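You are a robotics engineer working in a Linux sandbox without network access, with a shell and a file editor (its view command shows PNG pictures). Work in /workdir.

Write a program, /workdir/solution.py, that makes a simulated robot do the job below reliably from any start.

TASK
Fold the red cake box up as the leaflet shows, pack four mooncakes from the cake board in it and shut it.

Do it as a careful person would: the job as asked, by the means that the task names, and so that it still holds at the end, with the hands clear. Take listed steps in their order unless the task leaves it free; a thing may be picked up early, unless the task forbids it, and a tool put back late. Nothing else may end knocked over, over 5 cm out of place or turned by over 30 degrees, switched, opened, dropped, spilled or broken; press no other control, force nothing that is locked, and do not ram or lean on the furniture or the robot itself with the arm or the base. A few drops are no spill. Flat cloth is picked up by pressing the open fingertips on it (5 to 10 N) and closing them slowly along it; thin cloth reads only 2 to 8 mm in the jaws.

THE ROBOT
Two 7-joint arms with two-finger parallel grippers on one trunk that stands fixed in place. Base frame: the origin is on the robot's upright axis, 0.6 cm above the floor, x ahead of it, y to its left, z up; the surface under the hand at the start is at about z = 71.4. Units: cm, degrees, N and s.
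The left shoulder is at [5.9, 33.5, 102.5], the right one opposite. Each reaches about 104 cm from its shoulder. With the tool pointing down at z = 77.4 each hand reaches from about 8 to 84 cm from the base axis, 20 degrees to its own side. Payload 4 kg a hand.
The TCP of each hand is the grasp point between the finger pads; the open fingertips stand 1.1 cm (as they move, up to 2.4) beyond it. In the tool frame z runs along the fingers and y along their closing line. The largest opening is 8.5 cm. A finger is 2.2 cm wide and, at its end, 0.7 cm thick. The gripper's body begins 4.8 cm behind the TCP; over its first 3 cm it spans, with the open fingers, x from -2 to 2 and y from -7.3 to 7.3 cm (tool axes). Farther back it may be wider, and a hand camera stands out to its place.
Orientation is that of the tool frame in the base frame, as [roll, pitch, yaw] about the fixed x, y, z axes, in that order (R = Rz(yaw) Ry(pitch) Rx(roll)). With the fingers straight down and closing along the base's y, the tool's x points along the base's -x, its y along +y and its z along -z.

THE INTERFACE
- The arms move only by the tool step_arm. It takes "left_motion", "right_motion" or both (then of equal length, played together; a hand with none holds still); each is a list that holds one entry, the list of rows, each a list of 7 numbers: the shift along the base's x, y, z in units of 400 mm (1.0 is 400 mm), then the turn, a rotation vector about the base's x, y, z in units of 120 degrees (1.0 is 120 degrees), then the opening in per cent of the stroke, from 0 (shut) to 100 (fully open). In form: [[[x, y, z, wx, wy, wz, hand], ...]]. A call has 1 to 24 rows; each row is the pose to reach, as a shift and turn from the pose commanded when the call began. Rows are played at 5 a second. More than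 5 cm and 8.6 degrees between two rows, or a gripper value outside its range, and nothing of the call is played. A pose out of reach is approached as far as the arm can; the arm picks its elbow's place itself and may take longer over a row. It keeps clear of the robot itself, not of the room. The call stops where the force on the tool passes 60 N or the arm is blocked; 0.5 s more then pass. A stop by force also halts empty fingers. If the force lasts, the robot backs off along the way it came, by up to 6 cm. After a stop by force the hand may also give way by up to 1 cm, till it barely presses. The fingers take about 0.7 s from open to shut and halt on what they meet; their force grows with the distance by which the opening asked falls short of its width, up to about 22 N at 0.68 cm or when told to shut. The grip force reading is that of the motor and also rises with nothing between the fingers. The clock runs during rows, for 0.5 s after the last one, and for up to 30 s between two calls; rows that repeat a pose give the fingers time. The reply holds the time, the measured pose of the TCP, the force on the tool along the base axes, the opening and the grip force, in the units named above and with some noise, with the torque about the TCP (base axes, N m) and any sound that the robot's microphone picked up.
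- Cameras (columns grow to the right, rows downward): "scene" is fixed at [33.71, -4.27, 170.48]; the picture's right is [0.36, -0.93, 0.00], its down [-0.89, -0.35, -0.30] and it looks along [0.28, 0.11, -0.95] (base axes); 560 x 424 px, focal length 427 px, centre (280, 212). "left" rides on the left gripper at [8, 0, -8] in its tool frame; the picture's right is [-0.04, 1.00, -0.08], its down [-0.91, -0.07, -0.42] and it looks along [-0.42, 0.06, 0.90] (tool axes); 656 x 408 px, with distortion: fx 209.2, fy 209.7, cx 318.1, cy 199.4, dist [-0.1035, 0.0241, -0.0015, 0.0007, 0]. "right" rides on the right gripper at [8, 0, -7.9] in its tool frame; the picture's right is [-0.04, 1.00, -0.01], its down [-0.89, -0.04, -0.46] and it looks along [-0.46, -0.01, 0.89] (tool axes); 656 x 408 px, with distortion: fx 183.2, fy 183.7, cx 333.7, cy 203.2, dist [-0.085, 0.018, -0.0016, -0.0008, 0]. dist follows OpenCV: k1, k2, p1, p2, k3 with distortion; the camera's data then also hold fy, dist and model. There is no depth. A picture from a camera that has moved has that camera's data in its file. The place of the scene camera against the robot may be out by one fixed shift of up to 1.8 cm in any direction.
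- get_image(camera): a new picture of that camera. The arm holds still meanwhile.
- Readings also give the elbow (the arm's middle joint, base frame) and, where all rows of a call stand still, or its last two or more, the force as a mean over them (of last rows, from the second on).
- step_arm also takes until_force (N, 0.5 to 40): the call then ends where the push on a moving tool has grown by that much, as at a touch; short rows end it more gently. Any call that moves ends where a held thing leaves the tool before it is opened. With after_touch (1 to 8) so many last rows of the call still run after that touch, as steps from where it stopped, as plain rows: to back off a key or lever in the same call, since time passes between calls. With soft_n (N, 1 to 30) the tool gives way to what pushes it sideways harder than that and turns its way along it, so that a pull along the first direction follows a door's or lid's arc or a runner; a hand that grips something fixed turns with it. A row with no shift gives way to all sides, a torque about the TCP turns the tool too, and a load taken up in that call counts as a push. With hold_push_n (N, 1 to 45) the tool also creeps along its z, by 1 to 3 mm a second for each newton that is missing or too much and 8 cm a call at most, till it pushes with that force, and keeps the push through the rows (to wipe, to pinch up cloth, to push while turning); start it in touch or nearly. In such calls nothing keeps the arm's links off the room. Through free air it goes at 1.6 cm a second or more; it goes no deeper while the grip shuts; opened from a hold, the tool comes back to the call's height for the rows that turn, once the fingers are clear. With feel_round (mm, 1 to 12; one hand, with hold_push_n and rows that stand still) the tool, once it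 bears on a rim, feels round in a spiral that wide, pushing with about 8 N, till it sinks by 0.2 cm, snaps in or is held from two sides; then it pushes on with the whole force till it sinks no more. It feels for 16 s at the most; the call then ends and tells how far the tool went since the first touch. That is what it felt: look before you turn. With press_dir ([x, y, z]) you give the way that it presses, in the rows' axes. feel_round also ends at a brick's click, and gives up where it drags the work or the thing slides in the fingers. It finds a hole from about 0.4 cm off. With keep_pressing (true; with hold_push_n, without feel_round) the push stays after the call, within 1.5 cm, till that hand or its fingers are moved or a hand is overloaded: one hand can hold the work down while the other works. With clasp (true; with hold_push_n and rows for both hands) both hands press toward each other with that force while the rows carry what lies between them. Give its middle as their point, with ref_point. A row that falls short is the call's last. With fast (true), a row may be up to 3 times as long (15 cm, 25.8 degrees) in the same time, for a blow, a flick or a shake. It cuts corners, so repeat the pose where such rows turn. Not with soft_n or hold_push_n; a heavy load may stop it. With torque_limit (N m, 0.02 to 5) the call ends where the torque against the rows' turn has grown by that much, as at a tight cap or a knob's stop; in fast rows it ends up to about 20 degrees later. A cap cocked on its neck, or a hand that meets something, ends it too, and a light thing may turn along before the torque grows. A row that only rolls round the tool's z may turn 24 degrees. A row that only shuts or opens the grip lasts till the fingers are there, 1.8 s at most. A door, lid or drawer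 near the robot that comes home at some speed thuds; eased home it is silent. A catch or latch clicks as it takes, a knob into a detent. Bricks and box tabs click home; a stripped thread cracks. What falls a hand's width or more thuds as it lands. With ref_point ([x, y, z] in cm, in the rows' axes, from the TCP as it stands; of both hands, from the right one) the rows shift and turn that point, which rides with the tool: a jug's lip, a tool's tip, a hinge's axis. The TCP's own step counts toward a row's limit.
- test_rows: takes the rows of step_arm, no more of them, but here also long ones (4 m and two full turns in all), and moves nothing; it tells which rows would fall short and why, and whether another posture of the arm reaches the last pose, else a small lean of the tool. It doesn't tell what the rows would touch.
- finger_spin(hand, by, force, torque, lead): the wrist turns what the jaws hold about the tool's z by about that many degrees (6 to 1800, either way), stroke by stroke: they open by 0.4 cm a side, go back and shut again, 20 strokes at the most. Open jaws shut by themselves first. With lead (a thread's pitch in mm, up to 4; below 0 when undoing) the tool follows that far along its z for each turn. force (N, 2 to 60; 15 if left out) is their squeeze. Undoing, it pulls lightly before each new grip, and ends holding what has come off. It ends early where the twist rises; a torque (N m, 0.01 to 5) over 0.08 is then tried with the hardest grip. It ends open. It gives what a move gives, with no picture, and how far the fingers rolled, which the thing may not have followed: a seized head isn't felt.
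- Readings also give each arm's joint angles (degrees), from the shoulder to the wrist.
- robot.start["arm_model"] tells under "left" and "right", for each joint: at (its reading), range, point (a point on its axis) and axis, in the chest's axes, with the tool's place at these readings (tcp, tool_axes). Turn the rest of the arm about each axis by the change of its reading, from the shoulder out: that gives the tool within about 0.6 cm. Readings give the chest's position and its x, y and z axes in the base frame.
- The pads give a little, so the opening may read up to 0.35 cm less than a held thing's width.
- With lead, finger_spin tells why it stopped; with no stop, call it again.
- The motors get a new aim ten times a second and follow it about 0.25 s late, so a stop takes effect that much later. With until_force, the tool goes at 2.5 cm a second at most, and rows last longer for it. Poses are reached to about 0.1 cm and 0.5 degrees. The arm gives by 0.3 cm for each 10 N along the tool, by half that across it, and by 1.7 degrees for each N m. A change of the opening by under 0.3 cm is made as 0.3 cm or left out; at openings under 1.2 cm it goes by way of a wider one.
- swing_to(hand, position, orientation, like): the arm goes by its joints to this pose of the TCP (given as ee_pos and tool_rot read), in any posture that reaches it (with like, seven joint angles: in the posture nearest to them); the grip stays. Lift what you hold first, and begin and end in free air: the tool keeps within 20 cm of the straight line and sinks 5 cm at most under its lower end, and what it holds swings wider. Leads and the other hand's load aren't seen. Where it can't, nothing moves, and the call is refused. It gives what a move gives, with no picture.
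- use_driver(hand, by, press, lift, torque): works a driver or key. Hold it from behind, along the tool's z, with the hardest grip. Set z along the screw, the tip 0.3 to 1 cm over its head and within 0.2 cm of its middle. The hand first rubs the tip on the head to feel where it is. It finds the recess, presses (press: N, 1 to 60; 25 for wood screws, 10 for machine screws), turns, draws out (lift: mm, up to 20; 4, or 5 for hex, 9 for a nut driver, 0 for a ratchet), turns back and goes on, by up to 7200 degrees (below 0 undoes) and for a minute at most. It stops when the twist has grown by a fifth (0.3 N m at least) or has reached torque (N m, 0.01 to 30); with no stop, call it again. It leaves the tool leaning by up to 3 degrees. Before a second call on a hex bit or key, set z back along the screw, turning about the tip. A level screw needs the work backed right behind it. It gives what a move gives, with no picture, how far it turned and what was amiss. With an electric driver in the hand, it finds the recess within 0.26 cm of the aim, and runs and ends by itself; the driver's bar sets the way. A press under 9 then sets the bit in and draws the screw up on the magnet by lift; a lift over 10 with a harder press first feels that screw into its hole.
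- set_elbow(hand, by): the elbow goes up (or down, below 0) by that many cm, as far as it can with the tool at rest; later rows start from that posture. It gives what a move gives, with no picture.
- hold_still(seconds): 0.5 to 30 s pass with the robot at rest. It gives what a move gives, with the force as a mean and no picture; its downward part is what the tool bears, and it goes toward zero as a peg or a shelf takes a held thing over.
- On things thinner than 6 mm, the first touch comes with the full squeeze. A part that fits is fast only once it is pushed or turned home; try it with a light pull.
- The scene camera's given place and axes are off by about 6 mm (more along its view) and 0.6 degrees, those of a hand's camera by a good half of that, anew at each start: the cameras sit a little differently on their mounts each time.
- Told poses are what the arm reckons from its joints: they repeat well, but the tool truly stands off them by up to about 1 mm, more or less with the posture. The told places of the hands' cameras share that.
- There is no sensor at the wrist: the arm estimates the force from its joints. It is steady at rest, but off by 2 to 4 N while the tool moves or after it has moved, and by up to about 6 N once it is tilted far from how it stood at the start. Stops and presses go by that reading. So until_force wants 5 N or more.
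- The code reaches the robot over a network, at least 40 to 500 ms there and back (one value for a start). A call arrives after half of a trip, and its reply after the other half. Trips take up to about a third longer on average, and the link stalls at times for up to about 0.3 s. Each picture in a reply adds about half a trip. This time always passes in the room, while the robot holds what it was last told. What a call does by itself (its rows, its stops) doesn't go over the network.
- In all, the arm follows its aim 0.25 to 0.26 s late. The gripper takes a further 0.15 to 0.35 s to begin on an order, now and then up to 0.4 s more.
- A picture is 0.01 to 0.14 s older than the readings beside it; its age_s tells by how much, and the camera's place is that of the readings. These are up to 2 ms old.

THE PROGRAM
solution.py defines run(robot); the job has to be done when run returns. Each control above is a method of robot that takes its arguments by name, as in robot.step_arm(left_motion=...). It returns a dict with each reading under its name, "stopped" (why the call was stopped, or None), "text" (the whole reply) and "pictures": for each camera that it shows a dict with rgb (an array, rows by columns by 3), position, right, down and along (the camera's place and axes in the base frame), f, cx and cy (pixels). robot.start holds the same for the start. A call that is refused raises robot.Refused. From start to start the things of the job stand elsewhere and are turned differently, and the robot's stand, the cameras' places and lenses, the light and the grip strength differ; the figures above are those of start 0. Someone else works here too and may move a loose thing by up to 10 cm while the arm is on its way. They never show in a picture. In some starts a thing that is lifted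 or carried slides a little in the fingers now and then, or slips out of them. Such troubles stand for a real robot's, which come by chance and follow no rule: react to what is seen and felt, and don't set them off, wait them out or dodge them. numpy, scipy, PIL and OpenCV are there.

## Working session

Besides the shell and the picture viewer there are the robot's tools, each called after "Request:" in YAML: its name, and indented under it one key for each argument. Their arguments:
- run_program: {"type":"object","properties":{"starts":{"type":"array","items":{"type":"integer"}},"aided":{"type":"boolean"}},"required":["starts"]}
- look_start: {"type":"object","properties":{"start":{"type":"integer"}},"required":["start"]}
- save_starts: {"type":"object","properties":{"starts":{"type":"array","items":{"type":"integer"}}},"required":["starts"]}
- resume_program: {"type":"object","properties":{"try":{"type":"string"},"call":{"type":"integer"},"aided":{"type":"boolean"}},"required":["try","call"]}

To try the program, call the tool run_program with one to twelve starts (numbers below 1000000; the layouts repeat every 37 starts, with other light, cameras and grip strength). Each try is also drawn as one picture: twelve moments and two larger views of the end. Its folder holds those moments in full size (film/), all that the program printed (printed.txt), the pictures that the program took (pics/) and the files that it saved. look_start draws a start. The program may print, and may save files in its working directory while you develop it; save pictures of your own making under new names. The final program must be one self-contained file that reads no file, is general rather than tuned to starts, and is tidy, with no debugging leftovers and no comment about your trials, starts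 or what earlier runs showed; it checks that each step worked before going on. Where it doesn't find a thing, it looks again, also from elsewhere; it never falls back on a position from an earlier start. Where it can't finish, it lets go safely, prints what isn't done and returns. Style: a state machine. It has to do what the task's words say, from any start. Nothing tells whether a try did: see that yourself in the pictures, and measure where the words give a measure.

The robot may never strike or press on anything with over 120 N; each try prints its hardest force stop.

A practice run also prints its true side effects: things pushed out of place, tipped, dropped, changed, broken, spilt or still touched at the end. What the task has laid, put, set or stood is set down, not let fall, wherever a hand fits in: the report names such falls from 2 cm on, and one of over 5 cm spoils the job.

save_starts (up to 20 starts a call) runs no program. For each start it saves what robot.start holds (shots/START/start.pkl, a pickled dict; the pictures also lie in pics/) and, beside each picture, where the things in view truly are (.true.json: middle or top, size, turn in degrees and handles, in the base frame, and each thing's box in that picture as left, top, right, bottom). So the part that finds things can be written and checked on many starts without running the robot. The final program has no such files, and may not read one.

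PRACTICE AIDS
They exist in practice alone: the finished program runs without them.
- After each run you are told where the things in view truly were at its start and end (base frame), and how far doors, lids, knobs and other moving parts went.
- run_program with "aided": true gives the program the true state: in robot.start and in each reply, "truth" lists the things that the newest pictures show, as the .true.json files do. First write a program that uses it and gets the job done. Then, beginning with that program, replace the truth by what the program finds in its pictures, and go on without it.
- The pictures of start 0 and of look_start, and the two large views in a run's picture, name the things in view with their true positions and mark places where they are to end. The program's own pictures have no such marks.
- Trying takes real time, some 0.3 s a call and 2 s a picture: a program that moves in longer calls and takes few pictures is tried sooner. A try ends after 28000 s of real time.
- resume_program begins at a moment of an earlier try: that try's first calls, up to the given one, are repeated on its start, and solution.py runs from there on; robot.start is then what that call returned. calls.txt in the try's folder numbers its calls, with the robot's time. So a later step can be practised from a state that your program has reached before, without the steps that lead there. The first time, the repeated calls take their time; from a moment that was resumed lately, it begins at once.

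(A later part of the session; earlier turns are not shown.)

```bash
cd /workdir && cat src/p0_base.py src/p1_vision.py
```

```text
"""Fold the red cake box as its leaflet shows, pack four mooncakes in it and shut it.

The job is a state machine (class Job). Each state looks, acts and looks again; it names the
next state only when the pictures show that its step has worked. The box is followed by fitting
a hinged model of its panels to its red outline in the hand cameras' pictures.

Units are cm, degrees and N. The box frame has its origin on the table under the middle of the
box's floor, with x to the right, y toward the lid and z up.
"""
import collections
import itertools
import re
from functools import partial
from operator import itemgetter

import cv2
import numpy as np
from scipy import ndimage, optimize, sparse
from scipy.sparse import csgraph
from scipy.spatial.transform import Rotation

X, Y, Z = np.eye(3)
LEFT, RIGHT = 'left', 'right'
OTHER = {LEFT: RIGHT, RIGHT: LEFT}
SIGN = {LEFT: -1, RIGHT: 1}
first = itemgetter(0)


class Setback(Exception):
    """A step did not work; it may be tried again."""


def require(condition, complaint):
    if not condition:
        raise Setback(complaint)


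# ---------------------------------------------------------------------------------- geometry

def vec(*values):
    return np.array(values, float)


def unit(v):
    return v / np.linalg.norm(v, axis=-1, keepdims=True)


def polar(angle):
    return vec(np.cos(np.radians(angle)), np.sin(np.radians(angle)))


def turn(axis, angle):
    return Rotation.from_rotvec(unit(axis) * np.radians(angle)).as_matrix()


def wrap(angle):
    return (angle + 180) % 360 - 180


def placed(points, poses):
    """Points (n, 2) of the box frame on the table (m, n, 2), for poses (m, 3) of x, y, yaw."""
    poses = np.atleast_2d(poses)
    cos, sin = polar(poses[:, 2])[:, :, None]
    x, y = np.asarray(points, float).T[:2]
    return np.stack([poses[:, :1] + cos * x - sin * y, poses[:, 1:2] + sin * x + cos * y], -1)


def lattice(*axes):
    return np.stack(np.meshgrid(*axes, indexing='ij'), -1).astype(float)


def along_outline(corners, spacing):
    """Evenly spaced points on a polygon's edges, with the direction of the edge at each."""
    corners = np.asarray(corners, float)
    points, directions = [], []
    for a, b in zip(corners, np.roll(corners, -1, 0)):
        count = max(1, round(np.linalg.norm(b - a) / spacing))
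        points += [a + (b - a) * (i + 0.5) / count for i in range(count)]
        directions += [unit(b - a)] * count
    return np.array(points), np.array(directions)


# ----------------------------------------------------------------------------- the box model

CARD = 0.3
WALL = 4.3
SIDE_X, END_Y, EAR_Y, WING_X = 7.65, 8.15, 7.83, 7.22
LID = 15.3


def cut_pattern():
    """The panels as they lie flat: name -> (parent, point on hinge, hinge axis, corners)."""
    def both_sides(*half):
        return [*half, *[(-x, y) for x, y in reversed(half)]]

    lid_y = END_Y + WALL
    flap_y = lid_y + LID
    panels = {
        'floor': (None, (0, 0), X, both_sides((SIDE_X, -END_Y), (SIDE_X, END_Y))),
        'front': ('floor', (0, -END_Y), -X, both_sides((7.75, -12.47), (7.75, -END_Y))),
        'rim': ('front', (0, -12.47), -X, both_sides((7.75, -13.16), (7.75, -12.47))),
        'inner': ('rim', (0, -13.16), -X, both_sides(
            (2.4, -17.1), (2.6, -17.4), (5.9, -17.4), (6.1, -17.1), (7.1, -17.1), (7.4, -13.16))),
        'back': ('floor', (0, END_Y), X, both_sides((7.75, END_Y), (7.75, lid_y))),
        'lid': ('back', (0, lid_y), X, both_sides((7.3, lid_y), (7.3, flap_y))),
        'flap': ('lid', (0, flap_y), X, both_sides((6.7, flap_y), (5.6, 31.2))),
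    }
    for side, s in SIGN.items():
        def part(parent, hinge, axis, *corners):
            return parent, (s * hinge[0], hinge[1]), axis, [(s * x, y) for x, y in corners]

        wall = side + ' side'
        panels[wall] = part('floor', (SIDE_X, 0), -s * Y,
                            (SIDE_X, -EAR_Y), (12, -EAR_Y), (12, EAR_Y), (SIDE_X, EAR_Y))
        panels[side + ' front ear'] = part(wall, (0, -EAR_Y), -X, (8, -EAR_Y), (11.8, -EAR_Y),
                                           (11.8, -12.2), (10.9, -13.25), (8, -13.25))
        panels[side + ' back ear'] = part(wall, (0, EAR_Y), X, (8, EAR_Y), (11.8, EAR_Y),
                                          (11.8, 11.7), (10.9, 12.75), (8, 12.75))
        panels[side + ' wing'] = part('lid', (WING_X, 0), -s * Y, (WING_X, 13.1), (9.4, 14.6),
                                      (10.65, 17), (10.65, 25.7), (WING_X, 27.1))
    return panels


PANELS = cut_pattern()
RIMS = {name: along_outline(panel[3], 0.8) for name, panel in PANELS.items()}


class Box:
    """Where the box stands (x, y, z of the table, yaw) and how far each crease is folded."""

    def __init__(self, **state):
        self.state = {**dict.fromkeys(PANELS, 0.0), **state}
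        self.pose = vec(self['x'], self['y'], self['yaw'])
        self.origin = vec(self['x'], self['y'], self['z'])
        self.axes = turn(Z, self['yaw'])
        self.ex, self.ey = self.axes.T[:2]

    def __getitem__(self, key):
        return self.state[key]

    def changed(self, changes):
        return Box(**{**self.state, **dict(changes)})

    def moved_to(self, pose):
        return self.changed(zip(('x', 'y', 'yaw'), pose))

    def point(self, x, y, z):
        return self.origin + self.axes @ (x, y, z)

    def panel_frames(self):
        """For each panel the rotation and shift that take it from the flat pattern to its place."""
        frames = {None: (self.axes, self.point(0, 0, CARD / 2))}
        folds = Rotation.from_rotvec([p[2] * np.radians(self[n]) for n, p in PANELS.items()])
        for (name, (parent, hinge, _, _)), fold in zip(PANELS.items(), folds.as_matrix()):
            rotation, shift = frames[parent]
            pivot = vec(*hinge, 0)
            frames[name] = rotation @ fold, shift + rotation @ (pivot - fold @ pivot)
        return frames

    def rims(self, eye):
        """Points round that face of each panel which the eye sees, and the edges' directions."""
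        frames = self.panel_frames()
        points, directions = [], []
        for name, (flat, along) in RIMS.items():
            rotation, shift = frames[name]
            normal = rotation[:, 2] * np.sign(rotation[:, 2] @ (eye - shift))
            points.append(flat @ rotation.T[:2] + shift + normal * CARD / 2)
            directions.append(along @ rotation.T[:2])
        return points, directions


# ------------------------------------------------------------------------------------ vision

class View:
    """A hand camera's picture. mount is the camera's shift and turn against its told place."""

    def __init__(self, picture, mount):
        self.rgb = np.asarray(picture['rgb'], np.float32)
        self.told = vec(*picture['position']), vec(*(picture[k] for k in ('right', 'down', 'along')))
        self.focal = vec(picture['f'], picture['fy'])
        self.centre = vec(picture['cx'], picture['cy'])
        self.dist = vec(*picture['dist'])
        self.set_mount(mount)
        red, green, blue = np.log(cv2.GaussianBlur(self.rgb, (0, 0), 0.7) + 6).transpose(2, 0, 1)
        self.chroma = np.stack([red - green, blue - green], -1)
        self.redness = self.chroma @ np.float32([1, 0.25])
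        self.dark = np.maximum(red, green) < np.percentile(red, 80) - 0.85
        self.set_red_level(0.65)

    def set_mount(self, mount):
        position, axes = self.told
        self.eye = position + mount[:3] @ axes
        self.axes = Rotation.from_rotvec(np.radians(mount[3:])).as_matrix() @ axes

    def set_red_level(self, level):
        """Score each pixel: 1 for the box's red, 0 for a gripper's black, -1 for all else."""
        self.red_level = level
        self.score = np.where(self.redness > level, 1, np.where(self.dark, 0, -1)).astype(np.float32)

    def project(self, points):
        local = (points - self.eye) @ self.axes.T
        x, y = np.moveaxis(local[..., :2] / np.maximum(local[..., 2:], 0.5), -1, 0).clip(-3, 3)
        k1, k2, p1, p2, k3 = self.dist
        r2 = x * x + y * y
        gain = 1 + r2 * (k1 + r2 * (k2 + r2 * k3))
        bent = [x * gain + 2 * p1 * x * y + p2 * (r2 + 2 * x * x),
                y * gain + 2 * p2 * x * y + p1 * (r2 + 2 * y * y)]
        return np.stack(bent, -1) * self.focal + self.centre

    def aimed_at(self, height):
        """Where the camera's axis comes down to this height."""
        return self.eye + self.axes[2] * (height - self.eye[2]) / self.axes[2, 2]

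    def colours(self, image, points, outside=np.nan):
        """What an image of several channels holds where these points of the room appear."""
        pixels = self.project(points)
        return np.stack([sample(c, pixels, outside) for c in np.moveaxis(image, -1, 0)], -1)

    def silhouette(self, box):
        mask = np.zeros(self.score.shape, np.uint8)
        for rim in box.rims(self.eye)[0]:
            cv2.fillPoly(mask, [np.round(self.project(rim) * 8).astype(np.int32)], 1, shift=3)
        return mask.astype(np.float32)

    def outline(self, box):
        """The model's rim points that lie on its silhouette: index, pixel and outward normal."""
        points, directions = map(np.vstack, box.rims(self.eye))
        pixels = self.project(points)
        normals = unit(self.project(points + 0.05 * directions) - pixels + 1e-9)[:, ::-1] * (1, -1)
        steps = vec(-8, -2.5, 2.5, 8)[:, None, None]
        covered = sample(self.silhouette(box), pixels + steps * normals, np.nan)
        step = covered[:2].mean(0) - covered[2:].mean(0)
        index = np.flatnonzero(abs(step) > 0.8)
        return index, pixels[index], normals[index] * np.sign(step[index, None])

    def match_edges(self, box, span):
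        """Pair the model's outline with the nearest red edges, up to span pixels away.

        Gives index, edge pixel and normal of each pair, and how many points lie in plain sight.
        """
        index, pixels, normals = self.outline(box)
        steps = np.arange(-span - 3, span + 4.0)
        lines = pixels[:, None] + steps[:, None] * normals[:, None]
        over = sample(self.redness, lines, np.nan) - self.red_level
        dark = sample(self.dark.astype(np.float32), lines, 1) > 0.5
        crossing = ((over[:, :-5] > 0) & (over[:, 2:-3] > 0) & (over[:, 3:-2] <= 0)
                    & (over[:, 5:] <= 0) & ~dark[:, 5:])
        at = np.where(crossing, abs(steps[2:-3] + 0.5), np.inf).argmin(1) + 2
        rows = np.flatnonzero(crossing.any(1))
        inner, outer = over[rows, at[rows]], over[rows, at[rows] + 1]
        offset = steps[at[rows]] + inner / (inner - outer)
        in_sight = np.count_nonzero(~dark[:, span + 6] | crossing.any(1))
        return index[rows], pixels[rows] + offset[:, None] * normals[rows], normals[rows], in_sight

    def misfit(self, box, match):
        index, edges, normals, _ = match
        pixels = self.project(np.vstack(box.rims(self.eye)[0])[index])
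        return ((pixels - edges) * normals).sum(1)

    def agreement(self, box):
        """The share of the model's visible outline that lies on a red edge of the picture."""
        match = self.match_edges(box, 4)
        return np.count_nonzero(abs(self.misfit(box, match)) < 3) / max(match[3], 25)


def sample(image, pixels, outside=0.0, order=1):
    return ndimage.map_coordinates(image, [pixels[..., 1], pixels[..., 0]], order=order, cval=outside)


def search_pose(view, box, shift, twist, step):
    """Try poses within shift and twist of the box's; keep the one that best covers the red."""
    rims, directions = box.rims(view.eye)
    inside = np.vstack([(0.6 * rim + 0.4 * rim.mean(0))[::5] for rim in rims])
    points = np.vstack(rims)[::2]
    across = unit(np.cross(np.vstack(directions)[::2], points - view.eye)) * step
    beside = np.vstack([points + across, points - across])
    beside = beside[sample(view.silhouette(box), view.project(beside), 1) == 0]
    local = (np.vstack([inside, beside]) - box.origin) @ box.axes
    weights = np.r_[np.ones(len(inside)), -np.ones(len(beside))]
    shifts = np.arange(-shift, shift + 0.01, step)
    best, best_score = box.pose, -np.inf
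    for yaw in np.arange(-twist, twist + 0.01, 4 * step):
        poses = box.pose + lattice(shifts, shifts, [yaw]).reshape(-1, 3)
        heights = np.broadcast_to(local[:, 2:] + box['z'], (len(poses), len(local), 1))
        pixels = view.project(np.concatenate([placed(local, poses), heights], -1))
        scores = sample(view.score, pixels, order=0) @ weights
        if scores.max() > best_score:
            best, best_score = poses[scores.argmax()], scores.max()
    return box.moved_to(best)


def search_folds(views, box, ranges):
    """Try the fold angles in ranges (crease -> angles); keep those that best cover the red."""
    def merit(angles):
        surprise = sum(abs(angle - box[name]) for name, angle in zip(ranges, angles))
        guess = box.changed(zip(ranges, angles))
        return sum((view.silhouette(guess) * view.score).sum() for view in views) - 2 * surprise

    return box.changed(zip(ranges, max(itertools.product(*ranges.values()), key=merit)))


def refine(views, box, doubts, mount=None, spans=(14, 8, 4, 3)):
    """Fit the values named in doubts (name -> how far off it may be) to the red edges.

    With a mount given, the camera's mount is fitted too. Gives the box and the mount.
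    """
    prior = vec(*(box[name] for name in doubts))
    sigma = vec(*doubts.values())
    if mount is not None:
        prior, sigma = np.r_[prior, mount], np.r_[sigma, np.full(6, 0.5)]

    def unpack(offsets):
        values = prior + offsets * sigma
        if mount is not None:
            for view in views:
                view.set_mount(values[len(doubts):])
        return box.changed(zip(doubts, values))

    def residuals(offsets, matches):
        guess = unpack(offsets)
        return np.concatenate([v.misfit(guess, m) for v, m in zip(views, matches)])

    offsets = np.zeros(len(prior))
    for span in spans:
        matches = [view.match_edges(unpack(offsets), span) for view in views]
        errors = residuals(offsets, matches)
        slopes = np.array([residuals(offsets + 1e-3 * d, matches) - errors
                           for d in np.eye(len(prior))]) * 1e3
        step = np.zeros(len(prior))
        for scale in np.geomspace(span, span / 4, 6):
            weighted = slopes / (1 + ((errors + step @ slopes) / scale) ** 2) / (3 * span)
            step = -np.linalg.solve(weighted @ slopes.T + np.eye(len(prior)), weighted @ errors + offsets)
        offsets += step
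    return unpack(offsets), (prior + offsets * sigma)[len(doubts):]


POSE_DOUBT = {'x': 3, 'y': 3, 'yaw': 10}


def learn_red_level(view, box):
    """The redness that parts the flat blank from the table round it."""
    mask = view.silhouette(box) > 0
    card = ndimage.binary_erosion(mask, iterations=5) & ~view.dark
    table = ndimage.binary_dilation(mask, iterations=20) & ~mask & ~view.dark
    if not (card.any() and table.any()):
        return view.red_level
    return (np.median(view.redness[card]) + np.median(view.redness[table])) / 2


def find_blank(view, table_z):
    """Search the whole table under this camera for the flat blank."""
    lit = view.redness[~view.dark]
    view.set_red_level((np.median(lit) + np.percentile(lit, 97)) / 2)
    middle = view.aimed_at(table_z)
    across = np.degrees(np.arctan2(view.axes[0, 1], view.axes[0, 0])) + 90
    box = search_pose(view, Box(x=middle[0], y=middle[1], z=table_z, yaw=across), 34, 180, 2)
    box = search_pose(view, box, 2, 8, 1)
    view.set_red_level(learn_red_level(view, box))
    box = refine([view], box, {**POSE_DOUBT, 'z': 2})[0]
    return box.changed({'yaw': wrap(box['yaw'] + 90) - 90})
```

```bash
cd /workdir && cat src/p2_table.py src/p3_arms.py
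```

```text
# --------------------------------------------------------------------------------- the table

# What a stretch of the work asks of the box's place, as points of the box frame: where there
# must be table underneath, where it must be bare, and where each arm's wrist has to get to.
Needs = collections.namedtuple('Needs', 'support room wrists')
FOR_WALLS = Needs([(-14, -4), (14, -4), (0, -10)],
                  [(17, -14), (18, -7), (18, 0), (18, 7), (17, 14), (-18, 0)],
                  {LEFT: [(-8, 13)], RIGHT: [(8, 13)]})
FOR_FRONT = Needs([(0, -20.5), (-8, -9), (8, -9)],
                  [(13, -10), (11, -19)],
                  {LEFT: [(-10, 12)], RIGHT: [(0, -8), (0, -19), (14, 8)]})
FOR_LID = Needs([(-8, -11), (8, -11)],
                [(15, 0), (18, 10), (22, 16), (22, 22), (16, 26), (-16, 26), (-26, 25)],
                {LEFT: [(-15, 20)], RIGHT: [(15, 20)]})
FOR_PACKING = Needs([(-8, -11), (8, -11)], [(14, -4), (14, 4), (-26, 24)], {LEFT: [(-15, 20)], RIGHT: [(-8, 6)]})
BLANK_OUTLINE = along_outline([(7.5, -17.4), (12, -13), (12, 12), (10.7, 26), (5.6, 31.2), (-5.6, 31.2),
                               (-10.7, 26), (-12, 12), (-12, -13), (-7.5, -17.4)], 2.5)[0]
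FOOTPRINT = np.vstack([BLANK_OUTLINE, lattice([-5, 5], np.arange(-9, 25, 8)).reshape(-1, 2)])


class TableMap:
    """The room that the table offers, in cells of 1 cm: its bare top and its front edge."""

    CORNER = vec(5, -55)
    CELLS = lattice(np.arange(120), np.arange(145)) + CORNER

    def __init__(self, views, box):
        points = np.dstack([self.CELLS, np.full(self.CELLS.shape[:2], box['z'])])
        blank = self.paint([placed(BLANK_OUTLINE, box.pose)[0]])
        away = ndimage.distance_transform_edt(~blank)
        votes = np.zeros(blank.shape)
        for view in views:
            colour = view.colours(np.dstack([view.chroma, view.score]), points)
            chroma, seen = colour[..., :2], abs(colour[..., 2]) > 0.5
            ring = seen & (away > 1) & (away < 6)
            if ring.sum() > 50:
                wood = np.median(chroma[ring], 0) / (np.median(chroma[ring], 0) ** 2).sum()
                wooden = (chroma @ wood > 0.65) & (abs(chroma @ (wood[::-1] * (1, -1))) < 0.3)
                votes += seen * np.where(wooden, 1, -0.9)
        labels, _ = ndimage.label(ndimage.binary_opening((votes > 0) | (away <= 1), iterations=3))
        bare = labels == np.median(labels[blank])
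        self.edge = self.front_edge(bare, votes < 0)
        free = ndimage.binary_opening(bare | (self.depth(self.CELLS) < 3), iterations=5)
        self.clearance = ndimage.distance_transform_edt(free) - ndimage.distance_transform_edt(~free)

    def paint(self, polygons):
        mask = np.zeros(self.CELLS.shape[:2], np.uint8)
        for polygon in polygons:
            cv2.fillPoly(mask, [np.round(polygon - self.CORNER).astype(np.int32)[:, ::-1]], 1)
        return mask > 0

    def front_edge(self, bare, other):
        """The straight line (normal and distance) along which the bare top is seen to begin."""
        rows, columns = bare.argmax(0), np.arange(bare.shape[1])
        starts = np.column_stack([rows, columns])[(rows > 2) & other[rows - 2, columns]] + self.CORNER
        if len(starts) < 20:
            raise Setback("the table's front edge is not in sight")
        normals = polar(np.arange(-50, 51)).T
        distances = normals @ starts.T
        support = (abs(distances[:, :, None] - distances[:, None]) < 0.8).sum(2)
        i, j = np.unravel_index(support.argmax(), support.shape)
        return normals[i], distances[i, j]

    def depth(self, points):
        """How far points lie behind the table's front edge."""
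        return points @ self.edge[0] - self.edge[1]

    def room(self, points):
        """How far points lie from anything that stands on or beside the table."""
        return sample(self.clearance, (points - self.CORNER)[..., ::-1])

    def crowding(self, points, poses):
        return (np.maximum(2.5 - self.room(placed(points, poses)), 0) ** 2).sum(1)

    def awkwardness(self, poses, needs, shoulders):
        """How badly each pose of the box suits these needs."""
        poses = np.atleast_2d(poses)
        cost = (((poses - (48, 10, -88)) / (14, 20, 12)) ** 2).sum(1) + np.maximum(46 - poses[:, 0], 0) ** 2
        cost += 10 * (np.maximum(-self.depth(placed(needs.support, poses)), 0) ** 2).sum(1)
        cost += 4 * (self.crowding(needs.room, poses) + self.crowding(FOOTPRINT, poses))
        for hand, wrists in needs.wrists.items():
            places = placed(wrists, poses)
            stretch = np.linalg.norm(places - shoulders[hand][:2], axis=-1) - REACH + 2
            crossing = SIGN[hand] * places[..., 1] - 20
            cost += (np.maximum(stretch, 0) ** 2 / 20 + np.maximum(crossing, 0) ** 2 / 3).sum(1)
        return cost

    def best_pose(self, needs, shoulders):
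        """The pose that suits the first of the needs, and the later ones as far as it can."""
        poses = lattice(np.arange(40, 75), np.arange(-4, 36), np.arange(-110, -54, 3)).reshape(-1, 3)
        first, *later = (self.awkwardness(poses, n, shoulders) for n in needs)
        return poses[np.argmin(first + sum(np.minimum(c, c.min() + 4) for c in later))]

    def route(self, start, goal):
        """Poses by which the box slides from start to goal, on the table and clear of things."""
        cell = vec(2, 2, 5)
        low, high = np.minimum(start, goal) - 8 * cell, np.maximum(start, goal) + 8 * cell
        grid = lattice(*map(np.arange, low, high, cell))
        poses = grid.reshape(-1, 3)
        toll = (1 + 3 * self.crowding(FOOTPRINT, poses)
                + np.maximum(-self.depth(placed(BLANK_OUTLINE, poses)), 0).mean(1) / 2
                + 3 * np.maximum(10 - self.depth(poses[:, :2]), 0) ** 2
                + np.maximum(abs(poses[:, 0] - 54) - 16, 0) ** 2)
        nodes = np.arange(len(poses)).reshape(grid.shape[:3])
        steps = lattice(*[(-1, 0, 1)] * 3).reshape(-1, 3).astype(int)
        heads = np.array([np.roll(nodes, step, (0, 1, 2))[1:-1, 1:-1, 1:-1].ravel() for step in steps])
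        tails = np.broadcast_to(nodes[1:-1, 1:-1, 1:-1].ravel(), heads.shape)
        lengths = np.linalg.norm(steps, axis=1)[:, None] * toll[heads]
        graph = sparse.csr_matrix((lengths.ravel(), (tails.ravel(), heads.ravel())), (len(poses),) * 2)
        node, last = (np.linalg.norm((poses - p) / cell, axis=1).argmin() for p in (start, goal))
        onward = csgraph.dijkstra(graph, indices=last, return_predecessors=True)[1]
        path = [start]
        while node != last:
            node = onward[node]
            path.append(poses[node])
        return [*ndimage.uniform_filter1d(vec(*path, goal), 3, axis=0)[1:-2], goal]


# ---------------------------------------------------------------------------------- the arms

NEAR, REACH = 26, 70.5  # how near to the shoulder and how far from it the wrist may come
HAND_LENGTH = 31.0      # from the wrist to the TCP
FINGER_HALF = 1.1       # half the width of a finger
STROKE = 8.5


class Pose(collections.namedtuple('Pose', 'tip rotation gap', defaults=[0.0])):
    """A hand's pose, told by the point between its fingertips, and its opening."""

    @staticmethod
    def finger_length(gap):
        """How far the fingertips stand beyond the TCP; the fingers swing on links."""
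        return np.sqrt(5.749 ** 2 - (gap / 2 - 0.55) ** 2) - 3.27

    @classmethod
    def by_corner(cls, point, rotation, side, gap=0.0):
        """The pose that has the fingertips' edge on the tool's +x or -x side at point."""
        return cls(point - side * FINGER_HALF * rotation[:, 0], rotation, gap)

    @property
    def tcp(self):
        return self.tip - self.rotation[:, 2] * self.finger_length(self.gap)

    def shifted(self, by):
        return self._replace(tip=self.tip + by)

    def opened(self, gap):
        """The same TCP with another opening."""
        return Pose(self.tcp + self.rotation[:, 2] * self.finger_length(gap), self.rotation, gap)


def upright(camera_side):
    """The tool pointing down, with its camera to that side."""
    return np.column_stack([camera_side, np.cross(-Z, camera_side), -Z])


def leaning(rotation, toward, angle):
    return turn(np.cross(Z, toward), angle) @ rotation


def heading(angle):
    return vec(*polar(angle), 0)


def attitude(rotation):
    """A hand's rotation as its lean about x and y from pointing down, and its camera's azimuth."""
    axis = np.cross(-Z, rotation[:, 2]) + 1e-9 * X
    lean = np.degrees(np.arccos(np.clip(-rotation[2, 2], -1, 1)))
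    camera_side = turn(axis, -lean) @ rotation[:, 0]
    return vec(*unit(axis)[:2] * lean, np.degrees(np.arctan2(camera_side[1], camera_side[0])))


def from_attitude(lean_x, lean_y, azimuth):
    return Rotation.from_rotvec((lean_x, lean_y, 0), degrees=True).as_matrix() @ upright(heading(azimuth))


class Slipped(Setback):
    """What was carried has left the fingers."""


class OutOfReach(Setback):
    """An arm fell short of a pose."""


class Arms:
    """Moves the hands through poses and keeps track of what each was last told."""

    MIDDLE_AZIMUTH = {LEFT: 315, RIGHT: 45}     # with the last joint in the middle of its range
    ELBOW_OUT = [-15, 30, -45, 85, 20, 75, 145]

    def __init__(self, robot):
        self.robot = robot
        self.reply = start = robot.start
        self.clicks = 0
        self.aim = {h: Pose(None, None, min(start[h + '_finger_gap'], STROKE)) for h in OTHER}
        self.aim = {h: self.measured(h) for h in OTHER}
        self.shoulders = {h: start['chest position'] + start['arm_model'][h]['point'][1] @ vec(*start['chest axes'])
                          for h in OTHER}

    def measured(self, hand):
        rotation = Rotation.from_euler('xyz', self.reply[hand + '_tool_rot'], degrees=True).as_matrix()
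        gap = self.aim[hand].gap
        return Pose(self.reply[hand + '_ee_pos'] + rotation[:, 2] * Pose.finger_length(gap), rotation, gap)

    def give(self, hand):
        """How far the hand is pushed off its aim; it gives about 1 cm for 20 N."""
        return self.measured(hand).tcp - self.aim[hand].tcp

    def opening(self, hand):
        return self.reply[hand + '_finger_gap']

    def squeeze(self, hand):
        return self.reply[hand + '_grip_force']

    def strain(self, hand, point, rotation):
        """By how much the wrist would be too far from the shoulder, or too near to it."""
        wrist = point - rotation[:, 2] * (HAND_LENGTH + Pose.finger_length(0))
        distance = np.linalg.norm(wrist - self.shoulders[hand])
        return max(distance - REACH, NEAR - distance, 0)

    def in_reach(self, hand, point, rotation, axis=None):
        """The rotation, turned about axis by no more than the arm needs to reach the point."""
        if axis is None:
            axis = np.cross(Z, point - self.shoulders[hand])
        angles = np.radians(sorted(range(-45, 46), key=abs))
        options = Rotation.from_rotvec(np.outer(angles, unit(axis))).as_matrix() @ rotation
        return min(options, key=lambda r: self.strain(hand, point, r))

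    def reaching(self, hand, point, rotation, side=0, axis=None):
        """A pose within reach that has the fingertips' middle, or an edge of them, at point."""
        return Pose.by_corner(point, self.in_reach(hand, point, rotation, axis), side)

    def rows(self, hand, poses, step=4.0, least=1):
        """Poses from the hand's aim through the given ones, at most step apart."""
        rows, last = [], self.aim[hand]
        for pose in poses:
            start = last.opened(pose.gap)
            twist = Rotation.from_matrix(pose.rotation @ start.rotation.T).as_rotvec()
            way = max(np.linalg.norm(pose.tip - start.tip) / step, np.degrees(np.linalg.norm(twist)) / 8)
            count = max(least, int(np.ceil(way - 1e-6)))
            rows += [Pose(start.tip + (pose.tip - start.tip) * t,
                          Rotation.from_rotvec(twist * t).as_matrix() @ start.rotation, pose.gap)
                     for t in np.arange(1, count + 1) / count]
            last = pose
        return rows

    def encode(self, hand, pose):
        aim = self.aim[hand]
        twist = Rotation.from_matrix(pose.rotation @ aim.rotation.T).as_rotvec(degrees=True)
        return np.r_[(pose.tcp - aim.tcp) / 40, twist / 120, np.clip(pose.gap / STROKE, 0, 1) * 100].tolist()

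    def play(self, paths, carrying=False, **options):
        """Play rows for one hand or both. With until_force, tell whether it ended at a touch."""
        while any(paths.values()):
            count = min(24, max(map(len, paths.values())))
            batch = {h: (rows + rows[-1:] * count)[:count] for h, rows in paths.items() if rows}
            self.reply = self.robot.step_arm(
                **{h + '_motion': [[self.encode(h, row) for row in rows]] for h, rows in batch.items()}, **options)
            self.clicks += self.reply['text'].count('click')
            self.aim.update({h: rows[-1] for h, rows in batch.items()})
            stop = self.reply['stopped']
            if not stop and 'out of reach' not in self.reply['text']:
                paths = {h: rows[count:] for h, rows in paths.items()}
                continue
            row = re.search(r'row (\d+)', stop or '')
            played = int(np.clip(int(row.group(1)), 1, count)) if row else count
            self.aim.update({h: rows[played - 1] for h, rows in batch.items()})
            rest = {h: [self.aim[h], *paths.get(h, [])[played:]] for h in OTHER}
            self.aim.update({h: self.measured(h) for h in (OTHER if stop else batch)})
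            if stop and 'left the tool' in stop:
                if carrying:
                    raise Slipped('it slipped out of the fingers')
                paths = {h: self.rows(h, poses) for h, poses in rest.items()}
            elif stop and 'until_force' in options:
                return True
            else:
                raise Setback(stop) if stop else OutOfReach('a pose is out of reach')
        return False

    def move(self, hand, *poses, step=4.0, dwell=0, **options):
        return self.play({hand: self.rows(hand, poses + poses[-1:] * dwell, step)}, **options)

    def move_both(self, poses, count):
        """Move both hands, each to its pose, in the same rows."""
        self.play({hand: self.rows(hand, [pose], least=count) for hand, pose in poses.items()})

    def travel(self, hand, goal, *poses, step=4.0):
        """Move through free air, turning the wrist the way round that it can go."""
        start, middle = self.aim[hand], self.MIDDLE_AZIMUTH[hand]
        before, after = attitude(start.rotation), attitude(goal.rotation)
        by_joint = middle + SIGN[hand] * self.reply[hand + '_joint angles'][-1]
        before[2], after[2] = by_joint + wrap(before[2] - by_joint), middle + wrap(after[2] - middle)
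        count = 1 + int(np.linalg.norm(after - before) / 30)
        way = [Pose(start.tip + (goal.tip - start.tip) * t, from_attitude(*before + (after - before) * t), goal.gap)
               for t in np.arange(1, count) / count]
        poses = goal, *poses
        try:
            self.move(hand, *way, *poses, step=step)
        except OutOfReach:
            self.raise_elbow(hand)
            self.move(hand, *poses, step=step)
        if np.linalg.norm(self.give(hand)) > 0.18:
            self.aim[hand] = self.measured(hand)
            self.move(hand, poses[-1], step=step)
        require(np.linalg.norm(self.give(hand)) <= 0.35, f'something is in the way of the {hand} hand')

    def swing(self, hand, pose):
        """Go to a pose by the joints, so that the arm ends with its elbow out."""
        self.grip(hand, pose.gap)
        self.reply = self.robot.swing_to(
            hand=hand, position=pose.tcp.tolist(), like=self.ELBOW_OUT,
            orientation=Rotation.from_matrix(pose.rotation).as_euler('xyz', degrees=True).tolist())
        self.aim[hand] = self.measured(hand)

    def raise_elbow(self, hand):
        self.reply = self.robot.set_elbow(hand=hand, by=25)

    def grip(self, hand, gap, dwell=3):
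        self.move(hand, self.aim[hand].opened(gap), dwell=dwell)

    def wait(self, seconds):
        self.reply = self.robot.hold_still(seconds=seconds)
```

```bash
cd /workdir && cat src/p5_job.py
```

```text
# ----------------------------------------------------------------------------------- the job

TABLE_GUESS = 71.4
TRIES = 5
AGAIN, DONE = 'again', 'done'
LOCKED = {'front': 90, 'rim': 87, 'inner': 93, 'left side': 91, 'right side': 91,
          'left front ear': 90, 'right front ear': 90}


def behind_panel(radius, angle):
    """The point on the outer face of a panel, folded up by angle, at radius from its hinge."""
    return (0, CARD / 2) + radius * polar(angle) - CARD / 2 * polar(angle + 90)


def out_of_the_way(hand, away):
    """The rotation of a hand that holds the box down and leans away from the work."""
    camera_side = max(np.cross(Z, away), np.cross(away, Z), key=lambda v: v @ heading(180 - 65 * SIGN[hand]))
    return leaning(upright(camera_side), away, 25)


class Workplace:
    """What all the states share: the arms, the cameras, the box as last seen, and common moves."""

    def __init__(self, robot):
        self.robot = robot
        self.arms = Arms(robot)
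        self.mounts = {hand: np.zeros(6) for hand in OTHER}
        self.red_levels = dict.fromkeys(OTHER, 0.55)
        self.box = None
        self.table = None
        self.in_work = {}       # the creases being folded, with the angles that they may have
        self.loose = set()      # the creases that were folded and that nothing holds

    # -- looking

    def view(self, hand):
        view = View(self.robot.get_image(camera=hand)['pictures'][hand], self.mounts[hand])
        view.set_red_level(self.red_levels[hand])
        return view

    def look(self, *hands, folds=None):
        """Find the box anew. folds names creases that were just worked, with angles to try."""
        views = [self.view(hand) for hand in hands]
        folds = folds or {}
        doubts = {**POSE_DOUBT, **dict.fromkeys(sorted(self.loose), 3), **dict.fromkeys(folds, 6)}

        def fitted(box):
            box = refine(views, search_folds(views, box, folds), doubts)[0]
            return np.mean([view.agreement(box) for view in views]), box

        quality, box = fitted(self.box)
        for good_enough, *search in ((0.85, 13, 32, 1), (0.6, 30, 180, 2)):
            if quality < good_enough:
                quality, box = max((quality, box), fitted(search_pose(views[0], self.box, *search)), key=first)
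        require(quality > 0.5, 'the box does not look as it should')
        self.box = self.box.changed({name: box[name] for name in (*POSE_DOUBT, *folds)})
        return self.box

    def inspect(self, expected=()):
        """Look at the box and the creases in work from both sides, with the hands off it."""
        self.box = self.box.changed(expected)
        self.stand_by(LEFT, RIGHT)
        self.look(LEFT, RIGHT, folds=self.in_work)
        self.loose |= set(self.in_work)
        return self.box

    # -- moving

    def park(self, hand):
        y, azimuth = (-26, 180) if hand == RIGHT else (np.clip(self.box['y'] + 30, 34, 54), 200)
        self.arms.travel(hand, Pose(vec(46, y, TABLE_GUESS + 26), upright(heading(azimuth))))

    def untangle(self):
        """Bring each arm in front of its shoulder, with its elbow out."""
        for hand in sorted(OTHER, key=lambda h: SIGN[h] * self.arms.aim[h].tip[1]):
            self.arms.swing(hand, Pose(vec(48, -SIGN[hand] * 26, TABLE_GUESS + 32), upright(-X)))

    def stand_by(self, *hands):
        """Bring hands to their waiting places, from which they see each wall at different slants."""
        for hand in hands:
            ahead = 9 * self.box.ex[0] ** 2 if hand == RIGHT else 0
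            spot = self.box.origin + (ahead - 1, -SIGN[hand] * 20, 17)
            self.arms.travel(hand, self.arms.reaching(hand, spot, upright(-X)))

    def outward(self, hand):
        return SIGN[hand] * self.box.ex

    def approach(self, hand, target):
        """Bring a hand to the pose target() by the box, while the other hand watches the box."""
        for _ in range(TRIES):
            self.stand_by(OTHER[hand])
            self.arms.travel(hand, target())
            before = self.box.pose
            if np.all(abs(self.look(OTHER[hand]).pose - before) < (1.5, 1.5, 5)):
                return self.box
        raise Setback('the box does not stay in its place')

    def hold(self, hand, spot, rotation, press, side=0):
        """Pin the box to the table: press the fingertips on a spot, aiming press cm under it."""
        def above(height):
            return self.arms.reaching(hand, self.box.point(*spot) + height * Z, self.box.axes @ slant, side)

        slant = self.box.axes.T @ rotation
        self.approach(hand, lambda: above(12 - spot[2]))
        self.arms.travel(hand, above(11 - spot[2]), above(0.7), step=1.5)
        self.arms.move(hand, above(-press), step=0.6)
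        require(self.arms.give(hand)[2] > press - 0.5, 'the box is not under the fingers')
        return self.look(OTHER[hand])

    def hold_floor(self, hand, spot, away):
        return self.hold(hand, (*spot, CARD), out_of_the_way(hand, away), 1.8)

    def lift_off(self, hand):
        aim = self.arms.aim[hand]
        self.arms.move(hand, aim.shifted(2.4 * Z), step=0.8)
        clear = self.arms.reaching(hand, vec(*aim.tip[:2], self.box['z'] + 12), aim.rotation)
        self.arms.move(hand, clear._replace(gap=aim.gap), step=2)

    def let_go(self):
        """Draw both hands back along their fingers; the one that pins the box goes last."""
        for hand in sorted(OTHER, key=lambda h: self.arms.give(h)[2]):
            for _ in range(2):
                try:
                    self.draw_back(hand)
                    break
                except OutOfReach:
                    self.arms.raise_elbow(hand)
                except Setback as trouble:
                    print(f'The {hand} hand could not draw back all the way: {trouble}')

    def draw_back(self, hand):
        arms = self.arms
        if arms.opening(hand) > 0.1:
            arms.grip(hand, np.clip(arms.opening(hand) + 0.8, 3, STROKE))
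        pose = arms.measured(hand).shifted(0.5 * Z)
        back = pose.tip - 8 * pose.rotation[:, 2]
        clear = [arms.reaching(hand, point, pose.rotation)._replace(gap=pose.gap)
                 for point in (back, vec(*back[:2], max(back[2], TABLE_GUESS + 17)))]
        if pose.tip[2] < TABLE_GUESS + 24:
            arms.move(hand, pose, *clear, step=1)

    def slide_box(self, *needs):
        """Slide the box with the left hand to where the coming work can best be done."""
        arms = self.arms
        for _ in range(TRIES):
            goal = self.table.best_pose(needs, arms.shoulders)
            now, best = self.table.awkwardness([self.box.pose, goal], needs[0], arms.shoulders)
            if now < best + 2:
                return
            self.park(RIGHT)
            self.drag(goal)
        raise Setback('the box does not follow the hand')

    def drag(self, goal):
        """Pinch a side wall and lead the box by it along a free route."""
        arms = self.arms
        x = -SIDE_X if self.box['left side'] > 60 else SIDE_X

        def over(pose, height, gap=0):
            box = self.box.moved_to(pose)
            return Pose(box.point(x, 0, height), upright(-box.ey), gap)

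        self.stand_by(LEFT)
        start = self.look(LEFT).pose
        arms.travel(LEFT, over(start, 10, 3.5), over(start, 1.6, 3.5), step=2)
        arms.move(LEFT, over(start, 1.6), dwell=4)
        require(0.05 < arms.opening(LEFT) < 0.6, 'the wall is not between the fingers')
        route = self.table.route(start, goal)
        arms.move(LEFT, *(over(pose, 1.8) for pose in (start, *route)), step=1.2, dwell=1)
        arms.move(LEFT, over(goal, 1.6), over(goal, 1.6, 3.5), dwell=3)
        self.lift_off(LEFT)
        self.box = self.box.moved_to(goal)
        self.inspect()


class Survey(Workplace):
    """The states that find the blank and the table and measure how the cameras sit."""

    LOOKOUTS = ((48, 16), (56, 28), (54, 2))

    def find_box(self):
        self.untangle()
        for x, y in self.LOOKOUTS:
            self.arms.travel(LEFT, Pose(vec(x, y, TABLE_GUESS + 30), upright(-X)))
            view = self.view(LEFT)
            box = find_blank(view, TABLE_GUESS)
            if view.agreement(box) > 0.8:
                self.box, self.red_levels[LEFT] = box, view.red_level
                return
        raise Setback('the flat box is nowhere in sight')

    def feel_table(self):
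        """Take the table's height from a touch on the box's floor."""
        arms = self.arms
        spot = Pose(self.box.point(0, 0, CARD), upright(-X))
        arms.travel(LEFT, spot.shifted(10 * Z), spot.shifted(3 * Z))
        touched = arms.move(LEFT, spot.shifted(-2.5 * Z), step=0.25, until_force=8)
        tip = arms.measured(LEFT).tip
        arms.travel(LEFT, spot.shifted(20 * Z))
        require(touched, 'the table is not where it seemed')
        self.box = self.box.changed({'z': tip[2] - CARD})
        require(np.linalg.norm(self.look(LEFT).origin - tip) < 6, 'the box has been moved')

    def calibrate(self, hand, azimuths):
        """Fit the camera's mount to pictures of the flat blank, taken with the hand turned about."""
        views = []
        for azimuth, (y, height) in zip(azimuths, ((0, 14), (7, 27), (12, 17))):
            spot = self.box.point(0, y, height)
            self.arms.travel(hand, self.arms.reaching(hand, spot, upright(heading(azimuth))))
            views.append(self.view(hand))
        self.red_levels[hand] = np.median([learn_red_level(view, self.box) for view in views])
        for view in views:
            view.set_red_level(self.red_levels[hand])
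        box, mount = refine(views, self.box, POSE_DOUBT, np.zeros(6))
        if min(view.agreement(box) for view in views) < 0.8:
            self.box = find_blank(views[-1], box['z']).changed({'z': box['z']})
            raise Setback('the box has been moved')
        self.box, self.mounts[hand] = box, mount
        return views

    def map_table(self):
        self.park(RIGHT)
        views = self.calibrate(LEFT, (180, 340, 260))
        self.park(LEFT)
        views += [self.view(LEFT), *self.calibrate(RIGHT, (20, 100, 180))]
        self.table = TableMap(views, self.box)
        self.stand_by(RIGHT)


class Tray(Workplace):
    """The states that fold the tray: the leaflet's pictures 2 to 5.

    A crease springs back to about two thirds of its fold, so each is folded well past its end.
    """

    def prise_up(self, hand, hinge, outward, width, rotation, top, pull):
        """Raise a panel that lies flat: press on its cut edge and carry that up by friction."""
        arms, holder = self.arms, OTHER[hand]
        side = -np.sign(rotation[:, 0] @ outward)

        def at(u, z):
            return arms.reaching(hand, hinge + u * outward + z * Z, rotation, side)

        def corner():
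            return arms.measured(hand).tip - FINGER_HALF * outward - hinge

        arms.travel(hand, at(width + 0.8, 9), at(width + 0.8, 1), step=3)
        arms.move(hand, at(width + 0.8, -0.25), step=0.5)
        hinge = hinge + corner()[2] * Z
        arms.move(hand, at(width + 0.8, -0.1), at(width, -0.1), step=0.5)
        pinned = arms.aim[holder]
        arms.move_both({hand: at(width - 1.7, -0.1), holder: pinned.shifted(pull * outward)}, 5)
        pivot = vec(corner() @ outward - width, CARD / 2)

        def arc(angle):
            push = min(angle / 4, 4) * polar(angle + 90) - np.interp(angle, [30, 50], [21, 16]) * polar(angle)
            return at(*(pivot + width * polar(angle) - CARD / 2 * polar(angle + 90) + push * (0.08, 0.05)))

        arms.move(hand, *map(arc, range(0, top + 1, 4)), step=0.5, dwell=4)
        arms.move_both({hand: at(width + 1, width * polar(top)[1]), holder: pinned}, 5)
        arms.move(hand, at(width + 1.2, 0.3), step=1)

    def fold_first_side(self):
        """Fold the side that is the easier to get at as the blank lies."""
        box, table, shoulders = self.box, self.table, self.arms.shoulders

        def difficulty(option):
            side, away = option
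            worker, holder = box.origin + 14 * self.outward(side), box.origin + 14 * away
            stretch = [np.linalg.norm((p - shoulders[h])[:2]) - REACH for h, p in ((LEFT, worker), (RIGHT, holder))]
            wanting = [*stretch, 1 - table.depth(worker[:2]), 4 - table.room(worker[None, :2])[0]]
            return (np.maximum(wanting, 0) ** 2).sum() + (holder - worker)[1] / 2 + 12 * away @ self.outward(side)

        side, away = min(((side, turn(Z, swing) @ -self.outward(side))
                          for side in OTHER for swing in range(-40, 41, 10)), key=difficulty)
        self.fold_side(side, LEFT, away)

    def fold_second_side(self):
        side = min(OTHER, key=lambda s: self.box[s + ' side'])
        self.fold_side(side, side, -self.outward(side))

    def fold_side(self, side, hand, away):
        arms, name = self.arms, side + ' side'
        self.in_work = {name: range(0, 91, 10), side + ' front ear': (-25, 0), side + ' back ear': (-25, 0)}
        box = self.hold_floor(OTHER[hand], (0, 0), away)
        outward = self.outward(side)
        hinge = box.origin + SIDE_X * outward

        def at(u, z, lean=0):
            return arms.reaching(hand, hinge + u * outward + z * Z, leaning(upright(-outward), outward, lean), 1)

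        def arc(angle):
            return at(*behind_panel(3.6, angle), np.interp(angle, [50, 95], [0, 20]))

        if box[name] < 12:
            self.prise_up(hand, hinge, outward, 4.35, upright(-outward), 48, 0.5)
        else:
            arms.travel(hand, at(5.6, 9), at(5.6, 0.4), step=2)
        arms.move(hand, at(4, 0.3), *map(arc, np.linspace(15, 162, 24)), step=0.7)
        arms.wait(4)
        arms.move(hand, *map(arc, (125, 100, 80, 65)), at(7, 9), step=1.5)
        self.lift_off(OTHER[hand])
        require(self.inspect({name: 90})[name] > 72, f'the {name} is not up')

    def fold_ear(self, hand, end):
        arms, name, wall = self.arms, f'{hand} {end} ear', hand + ' side'
        sign = 1 if end == 'back' else -1
        self.in_work = {name: range(-30, 91, 15), wall: range(60, 91, 10)}
        box = self.hold_floor(OTHER[hand], (0, -4 * sign), -self.outward(hand))

        def at(u, v, z):
            """The finger's middle, 1.5 cm up from its tip, u outside the wall and v beyond its end."""
            point = box.point(SIGN[hand] * (SIDE_X + u), sign * (EAR_Y + v), z)
            rotation = arms.in_reach(hand, point, upright(-box.ey), box.ex)
            return Pose(point + 1.5 * rotation[:, 2], rotation)

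        def arc(angle, z=2.7):
            return at(*(3.9 * polar(90 + angle) + 1.3 * polar(angle)), z)

        arms.travel(hand, arc(-60, 8.5))
        arms.travel(hand, arc(-60), step=1.5)
        arms.move(hand, *map(arc, range(-48, 161, 8)))
        arms.wait(3)
        arms.move(hand, *map(arc, (135, 110, 90, 70, 60)), arc(60, 8.5), at(3.8, -4, 8.5))
        arms.move(hand, at(3.8, -4, 4), at(1.15, -4, 4), step=1, dwell=3)
        arms.move(hand, at(3.8, -4, 4), at(6, -4, 10), step=1.5)
        self.lift_off(OTHER[hand])
        box = self.inspect({name: 90, wall: 90})
        require(box[name] > 55 and box[wall] > 75, f'the {name} is not folded in')

    def hold_for_front(self):
        return self.hold_floor(LEFT, (-1.2, 1.6), unit(self.box.ey - self.box.ex))

    def fold_front(self):
        """Curl the front's three creases, then push the front wall upright."""
        arms = self.arms
        self.in_work = {'front': range(0, 71, 10), 'inner': range(0, 61, 15)}
        box = self.hold_for_front()

        def at(u, z, lean=0):
            rotation = leaning(upright(-box.ey), -box.ey, lean)
            return arms.reaching(RIGHT, box.point(0, -END_Y - u, z), rotation, -1, box.ey)

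        def curl(angle):
            point = (0, 0.1) + WALL * polar(angle) + 0.7 * polar(2 * angle) + 2.7 * polar(3 * angle + 12)
            return at(*point, min(20, angle * 1.5))

        def push(angle):
            return at(*(3.4 * polar(angle)), np.interp(angle, [15, 30, 55, 85], [20, 30, 25, 0]))

        arms.travel(RIGHT, at(10, 12).shifted(14 * box.ex))
        if box['front'] + box['inner'] < 15:
            self.prise_up(RIGHT, box.point(0, -12.9, 0), -box.ey, 4.2, upright(-box.ey), 56, 0.9)
        else:
            arms.travel(RIGHT, at(10, 10), at(10, 0.4), step=2)
        arms.move(RIGHT, at(8.5, 0.3), *map(curl, range(0, 41, 2)), step=0.7)
        arms.wait(2)
        arms.move(RIGHT, curl(30), curl(20), at(9, 3, 10), at(8, 0.6, 10), step=1)
        arms.move(RIGHT, at(6, 0.7, 15), at(4.7, 0.8, 18), *map(push, range(18, 99, 8)), step=0.7)
        arms.wait(3)
        arms.move(RIGHT, at(4, 3), at(6, 5), at(6, 12), at(6, 14).shifted(14 * box.ex))
        self.lift_off(LEFT)
        require(self.inspect({'front': 45, 'rim': 3, 'inner': 45})['front'] > 33, 'the front wall is not up')

    def roll_inner_wall(self):
        """Draw the inner wall over the ears, pinch it upright and press on it till its tabs click."""
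        arms = self.arms
        if self.box['front'] < 33:
            self.fold_front()
        self.in_work = {'front': range(20, 91, 10), 'rim': (3, 30, 87), 'inner': (45, 70, 93)}
        box = self.hold_for_front()

        def astride(y, z, lean, squeeze=0):
            """The inner fingertip at y, z and the outer finger against the front wall or its top."""
            point = box.point(2.3, y, z + 0.3)
            slant = leaning(leaning(upright(-box.ex), box.ex, 22), box.ey, lean)
            rotation = arms.in_reach(RIGHT, point, slant, box.ex)
            _, inward, up = rotation[:, 1] @ box.axes
            span = 4.4 if z > 5 else (y + 8.3) / inward if up > 0 else (y + 8.3) * inward + (z - 4.5) * up
            return Pose(point - rotation[:, 1] * span / 2, rotation, span - squeeze)

        def pinch(*places):
            for place in places:
                arms.move(RIGHT, astride(*place), step=0.3, dwell=2)

        def on_rim(z, y=-7.7, x=-4.7):
            return Pose(box.point(x, y, z), leaning(upright(box.ey), -box.ex, 42))

        arms.travel(RIGHT, astride(-14.5, 14, -10).shifted(12 * box.ex), astride(-14.5, 11, -20))
        ceiling = np.interp(box['rim'] + box['inner'], [55, 85], [7.1, 5.4])
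        over_the_top = ((-14.5, 6, -20), (-11, 6.6, -20), (-8.5, 7.1, -25), (-7, 7.1, -30),
                        (-6.1, 6.6, -30), (-5.6, 6, -30), (-5.2, 5.4, -30))
        arms.move(RIGHT, *(astride(y, min(z, ceiling), lean) for y, z, lean in over_the_top), step=1)
        pinch((-5, 4.8, -25), (-5.2, 3.9, -20), (-5.7, 3, -10), (-6.3, 2.4, 0), (-6.5, 2.3, 18), (-6.6, 2.2, 36, 0.3),
              (-7, 2, 36, 0.7), (-7.1, 1.9, 18, 0.3), (-7.35, 1.5, 0))
        if arms.opening(RIGHT) > 1.5 or box['front'] > 80:
            # The tabs have run aground short of their slots: take the wall lower down and lift it.
            pinch((-5.3, 2.5, 0), (-5.3, 1, 0), (-6, 1, 0), (-6.6, 1.3, 0), (-7.35, 1.7, 0), (-7.35, 1.9, 0, 0.9))
        require(0.6 < arms.opening(RIGHT) < 1.7, 'the inner wall jams')
        self.lift_off(LEFT)
        arms.travel(LEFT, on_rim(11, x=-7), on_rim(6), step=2)
        for _ in range(3):
            arms.move(LEFT, on_rim(arms.measured(LEFT).tip[2] - box['z'] - 1.7, -7.2), step=0.4, dwell=3)
        arms.move(RIGHT, astride(-7.35, 1.8, 0, -2), dwell=4)
        arms.move(RIGHT, *(arms.aim[RIGHT].shifted(x * box.ex + z * Z) for x, z in ((3, 7), (12, 12))), step=3)
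        self.lift_off(LEFT)
        box = self.inspect(LOCKED)
        require(arms.clicks and box['front'] > 80, 'the inner wall has not locked')
        self.box = box.changed(LOCKED)
        self.loose -= set(LOCKED)
```

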